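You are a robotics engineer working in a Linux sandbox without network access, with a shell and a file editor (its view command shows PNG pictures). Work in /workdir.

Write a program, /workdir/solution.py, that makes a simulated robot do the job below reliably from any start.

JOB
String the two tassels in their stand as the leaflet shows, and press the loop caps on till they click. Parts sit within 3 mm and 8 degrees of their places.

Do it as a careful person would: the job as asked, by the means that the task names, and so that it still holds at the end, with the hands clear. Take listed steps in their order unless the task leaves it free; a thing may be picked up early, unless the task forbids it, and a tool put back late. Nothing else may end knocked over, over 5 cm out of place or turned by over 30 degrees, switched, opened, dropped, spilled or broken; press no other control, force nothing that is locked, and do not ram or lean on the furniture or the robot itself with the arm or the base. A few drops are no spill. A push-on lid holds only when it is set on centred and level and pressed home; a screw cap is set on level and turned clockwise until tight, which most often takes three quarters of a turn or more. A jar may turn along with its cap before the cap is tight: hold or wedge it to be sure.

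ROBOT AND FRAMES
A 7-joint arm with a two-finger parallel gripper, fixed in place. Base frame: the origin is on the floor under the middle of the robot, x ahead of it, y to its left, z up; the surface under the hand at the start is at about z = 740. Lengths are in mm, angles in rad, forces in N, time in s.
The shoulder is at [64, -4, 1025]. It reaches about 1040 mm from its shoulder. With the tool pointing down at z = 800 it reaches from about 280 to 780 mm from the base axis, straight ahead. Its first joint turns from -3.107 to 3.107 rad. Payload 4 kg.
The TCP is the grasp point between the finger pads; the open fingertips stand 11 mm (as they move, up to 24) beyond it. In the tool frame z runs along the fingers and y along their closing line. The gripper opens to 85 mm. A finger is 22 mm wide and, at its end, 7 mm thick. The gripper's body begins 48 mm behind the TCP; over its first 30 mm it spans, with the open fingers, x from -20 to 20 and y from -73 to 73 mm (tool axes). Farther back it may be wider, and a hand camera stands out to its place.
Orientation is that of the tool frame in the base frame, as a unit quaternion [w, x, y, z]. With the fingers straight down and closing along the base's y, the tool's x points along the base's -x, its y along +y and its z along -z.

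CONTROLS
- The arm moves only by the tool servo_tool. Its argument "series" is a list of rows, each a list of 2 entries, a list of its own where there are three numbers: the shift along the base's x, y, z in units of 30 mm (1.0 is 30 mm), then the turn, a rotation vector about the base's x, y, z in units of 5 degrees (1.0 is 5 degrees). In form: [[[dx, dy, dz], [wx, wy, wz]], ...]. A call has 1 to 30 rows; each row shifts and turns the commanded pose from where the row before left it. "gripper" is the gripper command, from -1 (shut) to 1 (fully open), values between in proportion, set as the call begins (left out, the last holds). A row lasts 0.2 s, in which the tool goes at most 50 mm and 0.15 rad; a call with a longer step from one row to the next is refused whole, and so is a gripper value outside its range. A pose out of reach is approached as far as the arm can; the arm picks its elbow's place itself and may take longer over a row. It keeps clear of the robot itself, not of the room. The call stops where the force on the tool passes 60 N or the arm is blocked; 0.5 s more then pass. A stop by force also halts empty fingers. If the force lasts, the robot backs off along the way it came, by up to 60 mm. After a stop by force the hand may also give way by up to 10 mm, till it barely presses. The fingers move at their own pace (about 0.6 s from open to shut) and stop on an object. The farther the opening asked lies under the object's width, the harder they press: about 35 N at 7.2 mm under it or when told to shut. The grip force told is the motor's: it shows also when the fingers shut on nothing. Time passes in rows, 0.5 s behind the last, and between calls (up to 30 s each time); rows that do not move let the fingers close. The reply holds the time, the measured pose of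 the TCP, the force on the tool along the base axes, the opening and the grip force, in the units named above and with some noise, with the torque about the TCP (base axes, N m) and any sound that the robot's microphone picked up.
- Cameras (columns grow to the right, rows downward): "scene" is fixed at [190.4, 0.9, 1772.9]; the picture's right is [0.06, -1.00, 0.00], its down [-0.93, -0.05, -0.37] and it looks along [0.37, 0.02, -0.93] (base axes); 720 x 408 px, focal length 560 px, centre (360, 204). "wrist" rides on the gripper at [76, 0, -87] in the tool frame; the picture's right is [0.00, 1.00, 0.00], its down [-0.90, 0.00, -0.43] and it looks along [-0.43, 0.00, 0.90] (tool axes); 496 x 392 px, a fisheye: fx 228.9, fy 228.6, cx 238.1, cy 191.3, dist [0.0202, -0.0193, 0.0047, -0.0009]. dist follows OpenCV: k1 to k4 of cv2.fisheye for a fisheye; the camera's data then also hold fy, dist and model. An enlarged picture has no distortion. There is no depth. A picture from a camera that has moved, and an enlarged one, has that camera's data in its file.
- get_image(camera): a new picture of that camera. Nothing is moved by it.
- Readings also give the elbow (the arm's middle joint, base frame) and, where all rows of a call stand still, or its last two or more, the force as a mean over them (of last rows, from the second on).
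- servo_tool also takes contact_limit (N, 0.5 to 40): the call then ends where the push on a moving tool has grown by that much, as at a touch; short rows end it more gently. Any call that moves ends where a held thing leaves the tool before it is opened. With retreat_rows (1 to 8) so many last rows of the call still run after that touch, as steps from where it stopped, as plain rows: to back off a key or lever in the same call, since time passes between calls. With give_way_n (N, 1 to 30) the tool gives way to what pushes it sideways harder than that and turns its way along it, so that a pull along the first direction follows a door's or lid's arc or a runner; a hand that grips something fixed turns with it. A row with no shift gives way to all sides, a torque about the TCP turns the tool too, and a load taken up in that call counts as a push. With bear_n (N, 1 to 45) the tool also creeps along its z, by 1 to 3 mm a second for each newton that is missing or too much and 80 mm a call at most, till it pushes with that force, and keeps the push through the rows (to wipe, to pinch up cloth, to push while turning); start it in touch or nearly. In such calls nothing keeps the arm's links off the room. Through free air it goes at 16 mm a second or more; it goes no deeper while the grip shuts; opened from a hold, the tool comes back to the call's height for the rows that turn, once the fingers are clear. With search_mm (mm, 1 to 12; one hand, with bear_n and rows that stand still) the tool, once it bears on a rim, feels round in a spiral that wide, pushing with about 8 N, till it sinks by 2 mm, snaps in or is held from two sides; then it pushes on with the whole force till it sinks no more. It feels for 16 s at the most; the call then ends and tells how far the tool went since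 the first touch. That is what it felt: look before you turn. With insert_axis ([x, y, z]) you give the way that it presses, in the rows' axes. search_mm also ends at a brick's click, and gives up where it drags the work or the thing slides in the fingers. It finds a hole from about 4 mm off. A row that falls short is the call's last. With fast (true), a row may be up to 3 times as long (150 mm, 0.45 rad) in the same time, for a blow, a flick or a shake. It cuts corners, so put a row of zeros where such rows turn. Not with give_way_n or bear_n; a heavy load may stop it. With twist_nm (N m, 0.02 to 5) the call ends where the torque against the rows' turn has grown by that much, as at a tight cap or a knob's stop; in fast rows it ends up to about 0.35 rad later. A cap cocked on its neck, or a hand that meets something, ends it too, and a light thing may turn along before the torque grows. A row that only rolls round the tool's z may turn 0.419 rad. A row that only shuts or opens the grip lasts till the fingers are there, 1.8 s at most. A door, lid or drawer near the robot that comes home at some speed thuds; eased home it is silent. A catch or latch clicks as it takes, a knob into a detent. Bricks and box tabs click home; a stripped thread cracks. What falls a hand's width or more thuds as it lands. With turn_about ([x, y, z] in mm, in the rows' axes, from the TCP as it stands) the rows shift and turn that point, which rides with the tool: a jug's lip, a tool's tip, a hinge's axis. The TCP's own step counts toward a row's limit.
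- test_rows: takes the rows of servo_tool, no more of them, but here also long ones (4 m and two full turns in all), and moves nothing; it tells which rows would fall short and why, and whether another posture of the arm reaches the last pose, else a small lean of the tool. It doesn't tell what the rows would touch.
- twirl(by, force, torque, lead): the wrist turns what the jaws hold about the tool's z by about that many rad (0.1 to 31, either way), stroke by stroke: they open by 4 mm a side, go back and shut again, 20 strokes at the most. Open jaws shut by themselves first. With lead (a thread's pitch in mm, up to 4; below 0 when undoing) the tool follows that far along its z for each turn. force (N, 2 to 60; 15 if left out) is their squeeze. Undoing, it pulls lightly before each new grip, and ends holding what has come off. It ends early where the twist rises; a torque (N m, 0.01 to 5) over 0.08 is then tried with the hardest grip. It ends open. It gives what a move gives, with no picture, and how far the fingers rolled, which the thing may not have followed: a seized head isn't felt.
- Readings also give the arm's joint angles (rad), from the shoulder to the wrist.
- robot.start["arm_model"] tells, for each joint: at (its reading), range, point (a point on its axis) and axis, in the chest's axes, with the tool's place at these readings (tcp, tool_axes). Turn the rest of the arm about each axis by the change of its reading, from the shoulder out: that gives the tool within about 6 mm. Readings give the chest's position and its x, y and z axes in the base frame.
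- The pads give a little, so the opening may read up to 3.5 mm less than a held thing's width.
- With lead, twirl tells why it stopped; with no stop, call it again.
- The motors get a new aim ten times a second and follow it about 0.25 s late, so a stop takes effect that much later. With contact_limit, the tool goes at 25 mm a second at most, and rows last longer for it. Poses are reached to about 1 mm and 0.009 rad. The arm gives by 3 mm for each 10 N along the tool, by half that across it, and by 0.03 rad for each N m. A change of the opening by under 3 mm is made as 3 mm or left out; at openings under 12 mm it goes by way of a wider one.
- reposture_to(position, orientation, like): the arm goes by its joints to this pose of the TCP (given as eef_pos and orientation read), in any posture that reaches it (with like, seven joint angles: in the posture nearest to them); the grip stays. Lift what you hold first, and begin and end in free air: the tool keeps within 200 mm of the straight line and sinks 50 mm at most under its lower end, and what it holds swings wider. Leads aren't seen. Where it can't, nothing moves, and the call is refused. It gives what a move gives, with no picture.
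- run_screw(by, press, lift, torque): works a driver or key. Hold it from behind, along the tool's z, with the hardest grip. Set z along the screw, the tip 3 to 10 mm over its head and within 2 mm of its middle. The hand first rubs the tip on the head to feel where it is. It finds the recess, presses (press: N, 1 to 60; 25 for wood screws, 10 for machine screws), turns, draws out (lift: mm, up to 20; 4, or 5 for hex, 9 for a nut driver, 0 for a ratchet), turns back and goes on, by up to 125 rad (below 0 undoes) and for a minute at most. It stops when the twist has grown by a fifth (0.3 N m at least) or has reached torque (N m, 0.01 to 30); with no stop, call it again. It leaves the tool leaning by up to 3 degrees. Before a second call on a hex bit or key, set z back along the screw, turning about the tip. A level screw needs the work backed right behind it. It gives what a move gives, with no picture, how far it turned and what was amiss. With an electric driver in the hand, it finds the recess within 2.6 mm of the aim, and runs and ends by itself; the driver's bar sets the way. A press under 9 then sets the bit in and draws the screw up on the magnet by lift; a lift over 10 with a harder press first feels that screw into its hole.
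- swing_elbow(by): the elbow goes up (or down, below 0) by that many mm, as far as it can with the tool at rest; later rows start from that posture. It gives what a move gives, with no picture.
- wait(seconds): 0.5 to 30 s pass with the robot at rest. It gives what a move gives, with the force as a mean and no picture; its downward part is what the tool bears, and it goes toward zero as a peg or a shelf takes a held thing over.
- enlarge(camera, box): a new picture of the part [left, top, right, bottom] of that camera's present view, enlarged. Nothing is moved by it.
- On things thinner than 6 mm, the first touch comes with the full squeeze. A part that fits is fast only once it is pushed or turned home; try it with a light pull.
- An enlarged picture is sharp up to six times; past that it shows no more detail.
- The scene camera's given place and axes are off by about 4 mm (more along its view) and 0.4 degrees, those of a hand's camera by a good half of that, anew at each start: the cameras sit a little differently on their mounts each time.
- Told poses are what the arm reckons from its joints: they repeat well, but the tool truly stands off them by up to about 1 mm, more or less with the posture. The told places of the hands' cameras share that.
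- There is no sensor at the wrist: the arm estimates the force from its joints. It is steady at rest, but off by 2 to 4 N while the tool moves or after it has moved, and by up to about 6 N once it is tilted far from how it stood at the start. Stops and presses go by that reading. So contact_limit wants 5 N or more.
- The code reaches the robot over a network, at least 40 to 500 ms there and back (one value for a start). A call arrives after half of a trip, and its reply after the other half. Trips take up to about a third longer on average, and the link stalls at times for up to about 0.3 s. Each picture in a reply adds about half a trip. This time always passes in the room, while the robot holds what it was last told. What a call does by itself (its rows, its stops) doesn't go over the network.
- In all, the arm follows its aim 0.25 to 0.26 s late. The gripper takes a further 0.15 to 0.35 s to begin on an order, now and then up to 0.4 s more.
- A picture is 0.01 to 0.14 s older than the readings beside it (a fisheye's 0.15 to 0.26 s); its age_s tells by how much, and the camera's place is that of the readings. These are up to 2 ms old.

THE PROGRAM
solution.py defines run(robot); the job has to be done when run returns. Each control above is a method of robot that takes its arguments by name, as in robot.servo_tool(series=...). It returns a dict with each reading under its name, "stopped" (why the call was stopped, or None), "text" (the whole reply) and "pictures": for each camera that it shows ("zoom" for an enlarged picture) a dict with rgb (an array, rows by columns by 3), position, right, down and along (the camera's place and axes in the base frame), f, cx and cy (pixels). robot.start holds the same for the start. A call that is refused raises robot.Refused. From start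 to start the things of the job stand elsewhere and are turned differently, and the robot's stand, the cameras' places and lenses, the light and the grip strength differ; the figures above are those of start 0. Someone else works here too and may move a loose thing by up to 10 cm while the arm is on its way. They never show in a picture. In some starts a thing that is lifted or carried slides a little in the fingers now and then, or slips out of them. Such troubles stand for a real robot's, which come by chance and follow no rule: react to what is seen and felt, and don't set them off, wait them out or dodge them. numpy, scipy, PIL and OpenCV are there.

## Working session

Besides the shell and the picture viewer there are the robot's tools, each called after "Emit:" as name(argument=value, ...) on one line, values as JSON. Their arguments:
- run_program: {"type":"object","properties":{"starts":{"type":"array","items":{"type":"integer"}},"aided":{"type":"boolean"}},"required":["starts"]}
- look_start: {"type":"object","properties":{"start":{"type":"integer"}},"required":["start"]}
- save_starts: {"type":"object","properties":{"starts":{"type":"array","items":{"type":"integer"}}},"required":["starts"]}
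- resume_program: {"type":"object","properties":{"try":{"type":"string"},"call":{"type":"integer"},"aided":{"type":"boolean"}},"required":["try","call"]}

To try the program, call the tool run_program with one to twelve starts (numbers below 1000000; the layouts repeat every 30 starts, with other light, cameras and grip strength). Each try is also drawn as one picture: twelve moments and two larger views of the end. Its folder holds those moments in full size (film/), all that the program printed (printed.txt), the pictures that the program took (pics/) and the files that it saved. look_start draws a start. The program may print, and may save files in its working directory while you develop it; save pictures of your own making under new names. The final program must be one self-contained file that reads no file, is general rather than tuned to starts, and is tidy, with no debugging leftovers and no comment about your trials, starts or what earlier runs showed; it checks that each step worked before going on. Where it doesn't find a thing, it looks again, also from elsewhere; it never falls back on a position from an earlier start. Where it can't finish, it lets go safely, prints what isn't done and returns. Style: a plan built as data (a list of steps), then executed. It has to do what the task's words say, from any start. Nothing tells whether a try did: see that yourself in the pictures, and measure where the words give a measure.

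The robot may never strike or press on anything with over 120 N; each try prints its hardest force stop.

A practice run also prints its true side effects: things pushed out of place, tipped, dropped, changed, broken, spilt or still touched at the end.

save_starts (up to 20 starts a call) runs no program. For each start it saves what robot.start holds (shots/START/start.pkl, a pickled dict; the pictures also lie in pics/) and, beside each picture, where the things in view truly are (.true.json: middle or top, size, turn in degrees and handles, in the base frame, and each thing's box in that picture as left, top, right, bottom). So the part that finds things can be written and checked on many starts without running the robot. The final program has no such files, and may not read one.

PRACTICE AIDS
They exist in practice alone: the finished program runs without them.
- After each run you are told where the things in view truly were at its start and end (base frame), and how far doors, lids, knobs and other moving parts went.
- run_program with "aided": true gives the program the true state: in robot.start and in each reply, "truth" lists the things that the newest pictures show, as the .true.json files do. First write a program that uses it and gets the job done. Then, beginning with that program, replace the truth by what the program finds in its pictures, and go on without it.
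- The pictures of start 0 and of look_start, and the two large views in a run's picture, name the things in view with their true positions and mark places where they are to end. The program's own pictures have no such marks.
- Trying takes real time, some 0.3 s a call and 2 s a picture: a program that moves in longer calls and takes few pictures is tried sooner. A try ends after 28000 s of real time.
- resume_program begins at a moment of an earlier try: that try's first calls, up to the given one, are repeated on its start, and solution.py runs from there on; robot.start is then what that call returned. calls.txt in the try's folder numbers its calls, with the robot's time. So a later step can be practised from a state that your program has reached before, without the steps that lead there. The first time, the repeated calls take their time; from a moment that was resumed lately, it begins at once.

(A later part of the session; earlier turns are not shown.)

View /tmp/a.png

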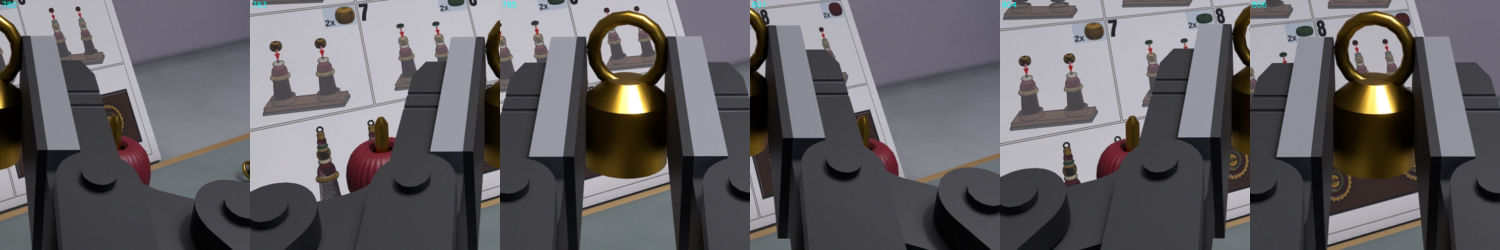

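View /tmp/b.png

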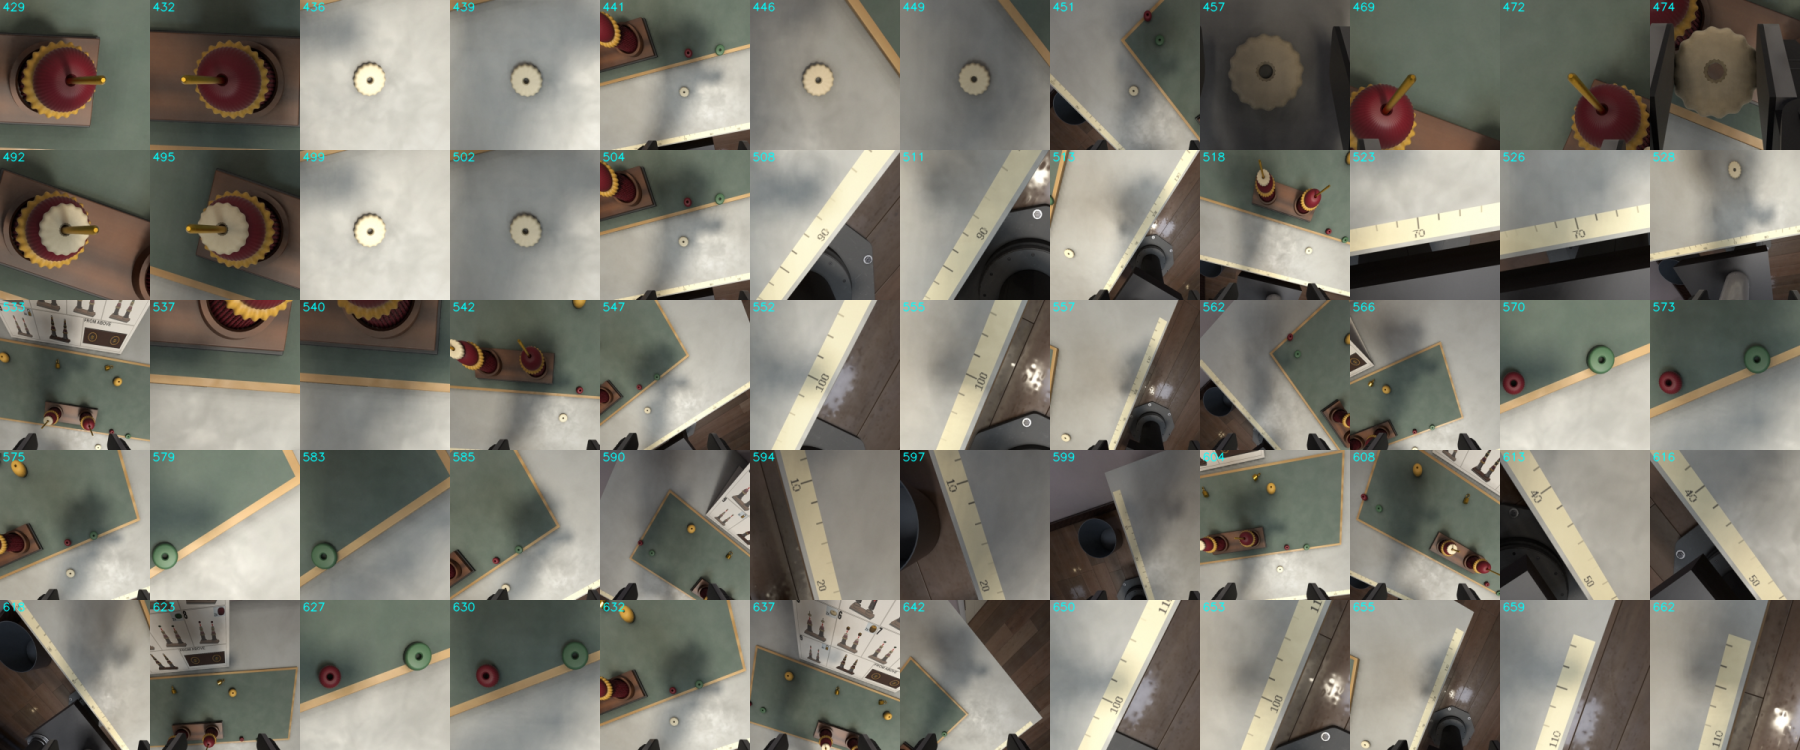

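```bash
cd /workdir && cmp solution.py dev/final_027.py && echo same && wc -l solution.py && cat src/p1_base.py src/p2_vision.py
```

```text
same
1777 solution.py
"""String two tie-back tassels in their stand and press the loop caps on.

Things are found by colour in the wrist camera's pictures and measured by fitting their outlines.
The hand holds a part at a slant, so that the stem passes in front of the gripper's body.
Lengths are in mm, forces in N and angles in degrees, except for joint angles (rad).
"""
from copy import copy
from dataclasses import dataclass, replace
from functools import cache, cached_property
from itertools import product

import cv2
import numpy as np
from scipy.ndimage import gaussian_filter1d
from scipy.spatial.transform import Rotation

UP = np.array([0.0, 0.0, 1.0])


class Setback(Exception):
    """An attempt at a step went wrong; the step can be tried afresh."""


# ---------------------------------------------------------------- geometry

@dataclass(frozen=True, eq=False)
class Pose:
    """A frame: its axes as columns, and its origin."""
    axes: np.ndarray
    at: np.ndarray

    def __call__(self, points):
        return np.asarray(points, float) @ self.axes.T + self.at

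    def __matmul__(self, other):
        return Pose(self.axes @ other.axes, self(other.at))

    def local(self, points):
        return (np.asarray(points, float) - self.at) @ self.axes

    def inverse(self):
        return Pose(self.axes.T, -self.at @ self.axes)

    def moved(self, shift):
        return Pose(self.axes, self.at + shift)

    def spun(self, angle):
        return Pose(self.axes @ turn("Z", angle), self.at)

    def resembles(self, other):
        return np.linalg.norm(self.at - other.at) < 25 and np.trace(self.axes.T @ other.axes) > 2.7

    @property
    def z(self):
        return self.axes[:, 2]


def unit(vectors):
    return vectors / (np.linalg.norm(vectors, axis=-1, keepdims=True) + 1e-12)


def ramp(values, low, high):
    return np.clip((values - low) / (high - low), 0.0, 1.0)


def wrapped(angle, period=360.0):
    return (angle + period / 2) % period - period / 2


def heading(vector):
    return np.degrees(np.arctan2(vector[1], vector[0]))


def angle_between(a, b):
    return np.degrees(np.arccos(np.clip(unit(a) @ unit(b), -1.0, 1.0)))


def turn(order, angles):
    return Rotation.from_euler(order, angles, degrees=True).as_matrix()


def axes_along(z):
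    """The base axes, tipped the shortest way onto a new z."""
    return turn("ZYZ", [heading(z), angle_between(z, UP), -heading(z)])


def hand_axes(azimuth, slant, roll=0.0):
    """Tool axes with the camera's side toward azimuth and the fingers slanted that way."""
    return turn("ZXY", [azimuth, roll, -slant]) @ np.diag([1.0, -1.0, -1.0])


def hand_angles(axes):
    """The inverse of hand_axes."""
    azimuth, roll, pitch = Rotation.from_matrix(axes * [1, -1, -1]).as_euler("ZXY", degrees=True)
    return np.array([azimuth, -pitch, roll])


def ring(radius, z, count):
    angles = np.linspace(0, 2 * np.pi, count, endpoint=False)
    return np.column_stack([radius * np.cos(angles), radius * np.sin(angles), np.full(count, z)])


def lathe(profile, count):
    return np.vstack([ring(radius, z, count) for radius, z in profile])


def dotted(corners, spacing):
    """Points along a line through some corners."""
    return np.vstack([*(np.linspace(a, b, int(np.linalg.norm(b - a) / spacing) + 1, endpoint=False)
                        for a, b in zip(corners, corners[1:])), corners[-1]])


def rectangle(half, z, spacing):
    """Points round a rectangle, clockwise."""
    corners = np.array([(1, 1), (1, -1), (-1, -1), (-1, 1), (1, 1)]) * half
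    return np.pad(dotted(corners, spacing)[:-1], ((0, 0), (0, 1)), constant_values=z)


def extent(profile, cosines):
    """How far a turned shape reaches along directions that have these cosines to its axis."""
    cosines = np.clip(cosines, -1.0, 1.0)[..., None]
    return (profile[:, 1] * cosines + profile[:, 0] * np.sqrt(1 - cosines ** 2)).max(axis=-1)


# ---------------------------------------------------------------- the kit

@dataclass(frozen=True, eq=False)
class Kind:
    """A sort of part. Its frame lies in the middle of its foot, with z along its hole."""
    name: str
    colour: str
    profile: np.ndarray         # (radius, z) from foot to top
    waist: float                # the z at which it is gripped
    reversible: bool = False
    roughness: float = 0.0      # how far its ribs stand out of the profile
    flank: float = 90.0         # its tilt when it lies on its side

    @property
    def height(self):
        return self.profile[-1, 1]

    @property
    def middle(self):
        return UP * self.height / 2

    @property
    def width(self):
        return 2 * np.interp(self.waist, self.profile[:, 1], self.profile[:, 0])

    @property
    def radius(self):
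        """That of a ball round its body."""
        return np.linalg.norm(self.profile - [0, self.height / 2], axis=1).max()


def bead(name, colour, height, radii, roughness=0.0):
    """A part that is the same either way up, from its radii between waist and end."""
    levels = np.array([0.0, 0.3, 0.55, 0.75, 0.9, 1.0])
    profile = np.column_stack([np.r_[radii[:0:-1], radii], np.r_[1 - levels[:0:-1], 1 + levels] * height / 2])
    return Kind(name, colour, profile, height / 2, True, roughness)


SKIRT = Kind("tassel skirt", "red", np.array([(25.0, 0), (20.6, 66.5), (17.5, 70)]), 52.0, roughness=0.4)
RUFF = bead("ruff", "yellow", 13, [26.0, 25.8, 25.3, 24.3, 22.2, 18.0], roughness=1.0)
BELL = Kind("bell mould", "red", np.array([(20.0, 0), (20.9, 2.9), (21.1, 7.1), (20.3, 12.9), (18.6, 18.6),
                                           (15.9, 22.9), (13.4, 25.7), (11.3, 27.5), (6.0, 29)]), 7.0, flank=118.0)
COLLAR = bead("collar", "cream", 9, [15.1, 15.0, 14.7, 14.3, 13.4, 11.1], roughness=0.6)
BALL = bead("ball mould", "yellow", 27, [15.8, 15.45, 14.4, 12.9, 10.55, 6.0])
DISC = bead("disc bead", "green", 9, [12.4, 12.3, 12.0, 11.5, 10.85, 9.15])
SMALL = bead("small bead", "red", 16, [10.45, 10.25, 9.65, 8.9, 7.7, 5.1])
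CAP = Kind("loop cap", "yellow", np.array([(8.5, 0), (8.5, 12.7), (4.1, 17)]), 10.5)
KINDS = (SKIRT, RUFF, BELL, COLLAR, BALL, DISC, SMALL, CAP)     # in the leaflet's order
BEADS = KINDS[1:-1]

PLAY = {SKIRT: 1.5, SMALL: 2.8}         # between a part's top and the next one's foot
BORE, CHAMFER = 2.75, 1.0
STEM_RADIUS, STEM_TOP = 2.0, 183.8
LOOP_Z, LOOP_RADIUS, LOOP_WIRE = 22.65, 6.7, 1.2

TABLE_Z, MAT_Z = 740.0, 749.0
MAT_HALF = np.array([158.0, 428.0])     # the mat's x points away from the robot
MAT_BORDER = 8.0
TABLE_HALF = np.array([400.0, 690.0])   # round the mat's middle
STAND_HALF = np.array([39.0, 111.0])
STAND_PLATE, STAND_TOP = 20.0, 38.0
SOCKET_Y = (65.0, -65.0)
SOCKET_RINGS = ((32.9, STAND_TOP), (28.2, STAND_TOP), (26.2, 35.6), (26.2, STAND_PLATE))    # (radius, z), inward
LEAFLET_HALF, LEAFLET_LENGTH, LEAFLET_LEAN = 208.0, 297.0, 33.5
LEAFLET_SECTION = np.array([(0.0, 0.0, 0.0), turn("Y", LEAFLET_LEAN) @ UP * LEAFLET_LENGTH, (190.0, 0.0, 0.0)])


def stem_profile(start):
    """The skirt's stem from a height upward."""
    return np.array([(STEM_RADIUS, start), (STEM_RADIUS, STEM_TOP - 2.4), (0.8, STEM_TOP)])


def loop_line(count, radius=LOOP_RADIUS):
    """A circle round a cap's loop, which lies in the cap's y-z plane."""
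    return ring(radius, 0.0, count)[:, [2, 0, 1]] + LOOP_Z * UP


def seat_height(kind):
    """The height of a strung part's foot over the skirt's foot; for a cap, before it is pressed."""
    return sum(below.height + PLAY.get(below, 0.0) for below in KINDS[:KINDS.index(kind)])


def entry_depth(kind):
    """How far a part goes down from the socket's rim, or the stem's tip, to its seat."""
    return STAND_TOP - STAND_PLATE if kind is SKIRT else STEM_TOP - seat_height(kind)


@dataclass(eq=False)
class Part:
    kind: Kind
    pose: Pose

    @staticmethod
    def along(kind, middle, axis):
        return Part(kind, Pose(axes_along(axis), middle - axis * kind.height / 2))

    @property
    def middle(self):
        return self.pose(self.kind.middle)

    @property
    def tilt(self):
        return self.lean(UP)

    def lean(self, direction):
        angle = angle_between(self.pose.z, direction)
        return min(angle, 180 - angle) if self.kind.reversible else angle

    @cached_property
    def solids(self):
        """The part as convex solids, each given by points on its surface."""
        solids = [lathe(dotted(self.kind.profile, 7), 20)]
        if self.kind is SKIRT:
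            solids.append(lathe(dotted(stem_profile(SKIRT.height), 6), 4))
        if self.kind is CAP:
            solids.append(loop_line(12, LOOP_RADIUS + LOOP_WIRE))
        return [self.pose(solid) for solid in solids]

    @property
    def points(self):
        return np.vstack(self.solids)

    def turned(self, axes):
        """The part with other axes, and its middle where it is."""
        return Part(self.kind, Pose(axes, self.middle - axes @ self.kind.middle))

    def flipped(self):
        return self.turned(self.pose.axes * [1, -1, -1])


# ---------------------------------------------------------------- pictures

# How well a pixel matches a material, from its log ratios red/green and green/blue.
COLOURS = {
    "red": lambda rg, gb: ramp(rg, 0.10, 0.22) * ramp(-gb, -0.03, 0.01),
    "yellow": lambda rg, gb: ramp(gb, 0.31, 0.43) * ramp(gb - rg, 0.10, 0.20) * ramp(rg, -0.02, 0.08),
    "cream": lambda rg, gb: ramp(-abs(gb - 0.14), -0.10, -0.06) * ramp(-abs(rg - 0.055), -0.09, -0.045),
    "green": lambda rg, gb: ramp(gb - rg, 0.21, 0.31) * ramp(-rg, 0.06, 0.14),
    "walnut": lambda rg, gb: ramp(rg, 0.06, 0.14) * ramp(gb, -0.02, 0.02) * ramp(rg - gb, -0.05, 0.01),
    "felt": lambda rg, gb: ramp(-rg, 0.03, 0.07) * ramp(gb - rg, 0.06, 0.11),
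}


class View:
    """A picture without distortion, and the camera that took it."""

    def __init__(self, picture, mount=None, cast=0.0):
        told = Pose(np.column_stack([picture[key] for key in ("right", "down", "along")]),
                    np.asarray(picture["position"], float))
        self.camera = told @ mount if mount else told
        self.f = picture["f"]
        self.centre = np.array([picture["cx"], picture["cy"]]) - 0.5
        self.rgb = cv2.GaussianBlur(np.asarray(picture["rgb"], np.float32), (0, 0), 0.7)
        self.log = (np.log(cv2.GaussianBlur(self.rgb, (0, 0), 0.7) + 8) - cast).astype(np.float32)
        self.size = np.array(self.rgb.shape[1::-1])
        self.blind = np.pad(np.zeros(self.size[::-1] - 6, bool), 3, constant_values=True)

    def project(self, points):
        local = self.camera.local(points)
        return self.centre + self.f * local[..., :2] / np.maximum(local[..., 2:], 1.0)

    def ray(self, pixels):
        plane = (np.asarray(pixels, float) - self.centre) / self.f
        return unit(plane @ self.camera.axes[:, :2].T + self.camera.z)

    def on_level(self, pixels, z):
        rays = self.ray(pixels)
        return self.camera.at + rays * (z - self.camera.at[2]) / np.minimum(rays[..., 2:], -0.05)

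    def scale(self, points):
        """Pixels to a millimetre."""
        return self.f / np.maximum(self.camera.local(points)[..., 2], 1.0)

    def shows(self, points):
        columns, rows = np.clip(self.project(points), 0, self.size - 1).astype(int).T
        return ~self.blind[rows, columns]

    def without(self, solids):
        """The same view, but blind where some convex solids show."""
        view = copy(self)
        view.blind = self.blind | grown(self.cover(solids), 2)
        return view

    def colour_cast(self):
        """The tint of the brightest areas, which are the grey table and the leaflet."""
        pixels = self.log.reshape(-1, 3)
        bright = pixels[pixels.mean(axis=1) >= np.percentile(pixels.mean(axis=1), 75)]
        return np.median(bright - bright.mean(axis=1, keepdims=True), axis=0)

    def cover(self, solids):
        """The pixels that convex solids take up."""
        mask = np.zeros(self.rgb.shape[:2], np.uint8)
        for points in solids:
            pixels = np.clip(self.project(points), -2e4, 2e4).astype(np.int32)
            cv2.fillConvexPoly(mask, cv2.convexHull(pixels), 1)
        return mask > 0

    def filled(self, colour, outline):
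        """The share of the area within some pixels' hull that has a colour."""
        mask = np.zeros(self.rgb.shape[:2], np.uint8)
        cv2.fillConvexPoly(mask, cv2.convexHull(np.clip(outline, -2e4, 2e4).astype(np.int32)), 1)
        return likeness(self.log[mask > 0], colour).sum() / max(mask.sum(), 1)

    def patches(self, colour, thinnest):
        """Outlines of the patches of a colour, largest first, less whatever is thinner than so many pixels."""
        mask = ((likeness(self.log, colour) > 0.5) & ~self.blind).astype(np.uint8)
        outlines, _ = cv2.findContours(mask, cv2.RETR_LIST, cv2.CHAIN_APPROX_SIMPLE)
        for outline in outlines:
            if cv2.contourArea(outline) < 16 * thinnest ** 2:
                cv2.drawContours(mask, [outline], -1, 1, -1)
        brush = cv2.getStructuringElement(cv2.MORPH_ELLIPSE, (int(thinnest) | 1,) * 2)
        outlines, _ = cv2.findContours(cv2.morphologyEx(mask, cv2.MORPH_OPEN, brush),
                                       cv2.RETR_EXTERNAL, cv2.CHAIN_APPROX_NONE)
        return [outline[:, 0] for outline in sorted(outlines, key=cv2.contourArea, reverse=True)]

    def find_edges(self, pixels, normals, reach, colour):
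        """For each pixel, how far along its normal the likeliest edge lies, and how clear that is (0 to 1)."""
        steps = np.arange(-np.ceil(reach) - 3, np.ceil(reach) + 3.1, 0.25)
        grid = pixels[:, None] + steps[:, None] * normals[:, None]
        rgb = sample(self.rgb, grid)
        contrast = rgb @ np.array([[1, 0, 0.15], [-1, 1, 0.15], [0, -1, 0.15]]) / (rgb.mean((1, 2), keepdims=True) + 15)
        score = 4 * np.linalg.norm(gaussian_filter1d(contrast, 3, axis=1, order=1), axis=2)[:, 10:-10]
        if colour:
            inside = likeness(sample(self.log, grid), colour)
            score *= 0.1 + np.maximum(inside[:, :-20] - inside[:, 20:], 0)
        steps = steps[10:-10]
        peaks = np.pad((score[:, 1:-1] >= score[:, :-2]) & (score[:, 1:-1] >= score[:, 2:]), ((0, 0), (1, 1)))
        best = (score * peaks * np.exp(-0.5 * (steps / reach) ** 2)).argmax(axis=1)
        return steps[best], ramp((score * peaks)[np.arange(len(best)), best], 0.004, 0.016)


def grown(mask, pixels):
    return cv2.dilate(mask.astype(np.uint8), np.ones((2 * pixels + 1,) * 2)) > 0


def sample(image, pixels):
    grid = pixels.reshape(len(pixels), -1, 2).astype(np.float32)
    values = cv2.remap(image, grid, None, cv2.INTER_LINEAR, borderMode=cv2.BORDER_REPLICATE)
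    return values.reshape(*pixels.shape[:-1], 3)


def likeness(log, colour):
    return COLOURS[colour](log[..., 0] - log[..., 1], log[..., 1] - log[..., 2])


# ---------------------------------------------------------------- fitting shapes to edges

@dataclass
class Edges:
< truncated lines 377-415 >
...pose(kind.middle)) @ pose.z
    if abs(facing) < 0.5:
        return []
    end, inward = (kind.height, -CHAMFER) if facing > 0 else (0.0, CHAMFER)
    rim, near, far = (pose(ring(radius, z, 24)) for radius, z in
                      ((BORE + CHAMFER, end), (BORE, end + inward), (BORE, kind.height - end - inward)))
    return [curve_edges(view, rim, room=0.45, faint=True),
            curve_edges(view, near, room=0.8, faint=True).where(overlaps(view, near, rim)),
            curve_edges(view, far, room=0.5, faint=True).where(overlaps(view, far, near))]


def cap_edges(pose, view):
    """The outline of a cap's body, its shoulder, and both flanks of its loop."""
    body, wire, eye = pose(lathe(CAP.profile, 60)), pose(loop_line(30)), pose.local(view.camera.at)
    outline, shoulder = outline_edges(view, body, 90), ring(*CAP.profile[1], 40)
    edges = [outline.where(pose.local(outline.points)[:, 2] < CAP.height - 1),
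             curve_edges(view, pose(shoulder), room=1.5, faint=True).where(shoulder[:, :2] @ unit(eye)[:2] > 2)]
    tangents = np.roll(wire, -1, axis=0) - np.roll(wire, 1, axis=0)
    sideways = unit(np.cross(tangents, wire - view.camera.at))
    for side in (1, -1):
        flank = curve_edges(view, wire + side * LOOP_WIRE * sideways, side * tangents, room=2.0)
        on_body = overlaps(view, flank.points, body, 0.5)
        edges += [replace(flank, colour=CAP.colour).where(~on_body), flank.where(on_body & (eye[2] > CAP.height))]
    return edges


def part_edges(kind, pose, view):
    if kind is CAP:
        return cap_edges(pose, view)
    body = pose(lathe(kind.profile, 60))
    edges = [outline_edges(view, body, 130, colour=kind.colour, roughness=kind.roughness)]
    if kind is SKIRT:
        return edges + [outline_edges(view, pose(lathe(stem_profile(kind.height), 16)), 60, colour="yellow")]
    return edges + hole_edges(kind, pose, view)


def fit(pose, views, edges_of, reaches, slack, pivot=(0, 0, 0), axes=np.eye(3)):
    """Moves a shape till its edges lie on those in the pictures.

    reaches: how far to search, round by round. slack: how far off the given pose may be, as shifts
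    along and turns about the axes. Returns the pose and the share of the edges that match.
    """
    slack = np.r_[np.broadcast_to(slack[0], 3), np.radians(np.broadcast_to(slack[1], 3))]
    springs = np.kron(np.eye(2), axes) / slack
    stiffness, total, match = springs @ springs.T, np.zeros(6), 0.0
    for reach in reaches:
        centre, found = pose(pivot), []
        for view in views:
            for edges in edges_of(pose, view):
                edges = edges.where(view.shows(edges.points))
                if len(edges.points) == 0 or edges.faint and reach > 4:
                    continue
                pixels, scale = view.project(edges.points), view.scale(edges.points)
                span = max(1.5, min(reach + edges.roughness, edges.room) * np.median(scale))
                offsets, clarity = view.find_edges(pixels, edges.normals, span, edges.colour)
                rays = view.ray(pixels + offsets[:, None] * edges.normals)
                planes = unit(np.cross(edges.normals[:, ::-1] * [-1, 1] @ view.camera.axes[:, :2].T, rays))
                gaps = np.sum(planes * (view.camera.at - edges.points), axis=1)
                found.append(np.column_stack([planes, np.cross(edges.points - centre, planes), gaps, clarity,
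                                              0.08 + 0.5 / scale + edges.roughness, np.full(len(gaps), edges.faint)]))
        if not found:
            return pose, 0.0
        found = np.vstack(found)
        slopes, (gaps, clarity, noise, faint) = found[:, :6], found[:, 6:].T
        step = np.zeros(6)
        for leeway in reach * np.array([0.7, 0.5, 0.35, 0.25, 0.15]):
            weights = 0.2 * clarity / noise ** 2 / (1 + ((gaps - slopes @ step) / (1.5 * noise + leeway)) ** 2) ** 2
            step = np.linalg.solve((slopes.T * weights) @ slopes + stiffness,
                                   (slopes.T * weights) @ gaps - stiffness @ total)
        total += step
        twist = Rotation.from_rotvec(step[3:]).as_matrix()
        pose = Pose(twist @ pose.axes, centre + step[:3] + twist @ (pose.at - centre))
        match = np.average(clarity * (np.abs(gaps - slopes @ step) < 2 * noise + 0.15), weights=1.001 - faint)
    return pose, match


def best_match(fits):
    return max(fits, key=lambda result: result[1])


def fit_from(shifts, pose, *arguments):
    """The best of the fits that begin at some shifts from a pose."""
    return best_match(fit(pose.moved(shift), *arguments) for shift in shifts)


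# ---------------------------------------------------------------- recognising parts

def directions(count):
    """Directions spread evenly over a sphere, the first one straight up."""
    z, angles = np.linspace(1, -1, count), np.arange(count) * np.pi * (3 - np.sqrt(5))
    return np.column_stack([np.sqrt(1 - z ** 2) * np.cos(angles), np.sqrt(1 - z ** 2) * np.sin(angles), z])


def match_outlines(kind, sightings, axes, guess, slack):
    """For each trial axis, the middle at which a part best fills its outlines, and the misfit that is left."""
    profile = np.vstack([kind.profile, [(5.5, 27.0), (2.0, 31.0)]]) if kind is CAP else kind.profile
    planes, offsets, around = [], [], ring(1.0, 0.0, 48)[:, :2]
    for view, outline in sightings:
        touching = view.ray(outline[(outline @ around.T).argmax(axis=0)])
        planes.append(unit(np.cross(around[:, ::-1] * [-1, 1] @ view.camera.axes[:, :2].T, touching)))
        offsets.append(planes[-1] @ (view.camera.at - guess))
    planes = np.vstack(planes)
    gaps = np.concatenate(offsets) - extent(profile - [0, kind.height / 2], axes @ planes.T) - 0.6 * kind.roughness
    stiffness = (3.0 / slack) ** 2
    shifts = np.linalg.solve(planes.T @ planes + stiffness * np.eye(3), planes.T @ gaps.T).T
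    misfit = np.sum((gaps - shifts @ planes.T) ** 2, axis=1) + stiffness * np.sum(shifts ** 2, axis=1)
    return guess + shifts, np.sqrt(misfit / len(planes))


def hole_evidence(kind, view, middles, axes):
    """For each trial pose of a bead, how much the place where its hole would show looks like a hole."""
    facing = np.sum(unit(view.camera.at - middles) * axes, axis=1, keepdims=True)
    across = unit(np.cross(axes, [0.6, 0.8, 0.01]))
    circle = np.einsum("kc,cjd->jkd", ring(1.0, 0.0, 12)[:, :2], np.array([across, np.cross(axes, across)]))

    def colours(radius, depth):
        centres = middles + np.sign(facing) * axes * (kind.height / 2 - depth)
        return sample(view.log, view.project(centres[:, None] + radius * circle))

    rings = [colours(BORE - 0.8, CHAMFER), colours(BORE + CHAMFER / 2, CHAMFER / 2), colours(BORE + 1.7, 0.0)]
    contrast = np.ptp(rings, axis=0).mean(axis=2)
    return (np.sqrt(np.percentile(contrast, 25, axis=1)) - 0.25) * ramp(np.abs(facing[:, 0]), 0.25, 0.45)


def refine(part, views, reaches, slack, axes=np.eye(3)):
    """A part fitted to the pictures, and how well it matches them in outline and colour."""
    kind = part.kind
    pose, match = fit(part.pose, views, lambda pose, view: part_edges(kind, pose, view), reaches, slack,
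                      kind.middle, axes)
    part = Part(kind, pose)
    filled = np.mean([view.filled(kind.colour, view.project(part.solids[0])) for view in views])
    return part, min(match, filled / 0.7)


def loop_evidence(cap, view):
    """How much of a cap's loop shows beside its body, less how much fails to."""
    wire = cap.pose(loop_line(40))
    shown = likeness(sample(view.log, view.project(wire)), CAP.colour)
    return np.mean((3 * shown - 2) * ~overlaps(view, wire, cap.solids[0], 0.5))


def refine_any_roll(part, views, reaches, slack):
    """As refine, for a part whose turn about its own axis is not known; only a cap's loop shows that."""
    if part.kind is not CAP:
        return refine(part, views, reaches, slack)
    results = [refine(Part(CAP, part.pose.spun(roll)), views, reaches, slack) for roll in range(0, 180, 15)]
    merits = [match + 0.5 * np.mean([loop_evidence(cap, view) for view in views]) for cap, match in results]
    return refine(results[np.argmax(merits)][0], views, reaches[-2:], slack)


def recognise(kind, views, guess):
    """A part whose middle is near a guess, lying any way round, and how well it matches."""
    sightings = []
    for view in views:
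        spot = tuple(view.project(guess).tolist())
        patches = [patch for patch in view.patches(kind.colour, (1.0 if kind is CAP else 4.0) * view.scale(guess))
                   if cv2.contourArea(patch) > 0.35 * kind.width * kind.height * view.scale(guess) ** 2]
        if patches:
            sightings.append((view, max(patches, key=lambda patch: cv2.pointPolygonTest(patch, spot, True))))
    if not sightings:
        return None, 0.0
    axes = directions(1500)
    axes = axes[axes[:, 2] >= (-0.45 if kind is SKIRT else 0.0 if kind.reversible else -1.0)]
    middles, cost = match_outlines(kind, sightings, axes, guess, 60.0)
    if kind in BEADS:
        cost -= np.mean([hole_evidence(kind, view, middles, axes) for view in views], axis=0)
    trials = []
    for _ in range(4 if kind is CAP else 1):
        best = cost.argmin()
        trials.append(Part.along(kind, middles[best], axes[best]))
        cost[axes @ axes[best] > 0.9] = np.inf
    reaches = (12, 6, 3, 1.5, 1) if kind is SKIRT else (2.5, 1.5, 1, 0.7)
    results = [refine_any_roll(part, views, reaches, (15.0, 15.0)) for part in trials]
    on_its_loop = ramp(np.array([part.tilt for part, _ in results]), 140, 165)      # no cap stays standing so
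    return results[np.argmax([match for _, match in results] - 0.2 * on_its_loop)]


def find_held(expected, view, tool, opening):
    """A part between the fingers, where it may have slid or swung, and how well it matches."""
    kind, clear = expected.kind, view.without(tool(hand_corners(opening)[:2]))

    def fitted(part, slide, swing, reach=4.0):
        reaches = np.minimum(reach, (4, 2.5, 1.5, 1, 0.7))
        return refine(part, [clear], reaches, ((slide, 0.5, slide), (1.5, swing, 1.5)), tool.axes)

    def merit(result):
        part, match = result
        hole = hole_evidence(kind, view, part.middle[None], part.pose.z[None])[0] if kind in BEADS else 1.0
        loop = loop_evidence(part, view) if kind is CAP else 0.0
        strayed = np.linalg.norm(part.middle - expected.middle) + part.lean(expected.pose.z) / 4
        return match + 2 * min(hole - 0.15, 0.0) + 0.5 * loop - 0.04 * np.sqrt(strayed)

    unmoved = max((fitted(expected, 0.7, 3.0, reach) for reach in (4.0, 1.5)), key=merit)
    if min(merit(unmoved), unmoved[1]) > 0.85:
        return unmoved
    swung = [expected.turned(tool.axes @ turn("Y", swing) @ tool.axes.T @ expected.pose.axes) for swing in (-18, 0, 18)]
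    trials = [Part(kind, trial.pose.moved(tool.axes @ (-x, 0.0, z) * (10 if kind is SKIRT else 5)))
              for trial, x, z in product(swung, range(-1, 3), range(-1, 3))]
    if kind in BEADS:
        trials.append(recognise(kind, [view], expected.middle)[0] or expected)
    moved = max((fitted(trial, 3.0, 6.0) for trial in trials), key=merit)
    return moved if merit(moved) > merit(unmoved) + 0.07 else unmoved


def spot_parts(view, ground, hidden):
    """The parts that a wide picture shows in full, roughly placed."""
    margins = grown(view.blind | view.cover(hidden), 2)
    scale, axes, found = view.f / (view.camera.at[2] - MAT_Z), directions(120), []
    for colour, thinnest in (("red", 6), ("yellow", 6), ("cream", 9), ("green", 6)):
        for patch in view.patches(colour, thinnest * scale):
            if (margins[patch[:, 1], patch[:, 0]].any() or cv2.contourArea(patch) < 110 * scale ** 2
                    or view.filled(colour, patch) < 0.45):
                continue
            trials = []
            for kind in (kind for kind in KINDS if kind.colour == colour):
                middles, misfit = match_outlines(kind, [(view, patch)], axes, ground(view, patch, kind), 5.0)
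                best = (misfit + 0.4 * (axes[:, 2] < 1)).argmin()
                trials.append((misfit[best], Part.along(kind, middles[best], axes[best])))
            misfit, part = min(trials, key=lambda trial: trial[0])
            if misfit < 3.0:
                found.append(part)
    return found


# ---------------------------------------------------------------- the hand's shape

def fingertip(opening):
    """How far the fingertips stand beyond the TCP: they swing out on an arc as they shut."""
    return np.sqrt(57.5 ** 2 - (opening / 2 - 5.65) ** 2) - 33.0


def hand_boxes(opening):
    """The hand as boxes in the tool frame, each by its least and greatest corner: fingers first, from their tips."""
    gap, tip = opening / 2, fingertip(opening)
    finger = np.array([((-11, gap, tip - 38), (11, gap + 7.5, tip)),
                       ((-7, gap + 7, tip - 38), (7, gap + 15, tip - 6)),
                       ((-20, min(gap, 12), -48), (20, gap + 38, tip - 40))])
    body = [((-20, -73, -78), (20, 73, -48)), ((-30, -73, -105), (30, 73, -78)), ((-60, -22, -124), (-36, 22, -85))]
    cameras = [((64, -17, -120), (100, 17, -80)), ((38, -8, -130), (70, 8, -108)), ((30, -47, -170), (80, 47, -143))]
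    wrist = [((-38, -38, -260), (38, 38, -105)), ((-65, -65, -360), (65, 65, -255))]
    return np.sort([box * [1, side, 1] for box in finger for side in (1, -1)] + body + cameras + wrist, axis=1)


def hand_corners(opening):
    return hand_boxes(opening)[:, list(product((0, 1), repeat=3)), (0, 1, 2)]


def hand_gap(boxes, points):
    """The least distance between boxes and points."""
    outside = np.maximum(np.maximum(boxes[:, :1] - points, points - boxes[:, 1:]), 0.0)
    return np.sqrt(np.einsum("bpc,bpc->bp", outside, outside).min(initial=1e6))


def finger_edges(opening, pose, view):
    """The outline of the finger pads as the wrist camera sees them."""
    inner, outer, tip = opening / 2, opening / 2 + 6.6, fingertip(opening)
    lines = [((11, outer, tip - 9), (11, outer, tip - 4)), ((-11, inner, tip - 30), (-11, inner, tip - 7)),
             ((-5, inner, tip), (5, inner, tip)), ((9.6, inner + 1, tip - 1.4), (9.6, outer - 1, tip - 1.4))]
    ends = np.array([np.array(line) * [1, side, 1] for line in lines for side in (1, -1)])
    points = np.linspace(ends[:, 0], ends[:, 1], 12).reshape(-1, 3)
    return [curve_edges(view, pose(points), np.tile(ends[:, 1] - ends[:, 0], (12, 1)) @ pose.axes.T)]


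def camera_mount(view, tool, opening):
    """How the camera sits off its told place, from where the fingers show, and how well they match."""
    shifts = np.array(list(product((0, -3, 3), (0, -3, 3), [0]))) @ view.camera.axes.T
    seen, match = fit_from(shifts, tool, [view], lambda pose, view: finger_edges(opening, pose, view),
                           (3, 2, 1, 0.5, 0.5), (6.0, 0.1), tool.local(view.camera.at))
    return view.camera.inverse() @ tool @ seen.inverse() @ view.camera, match
```

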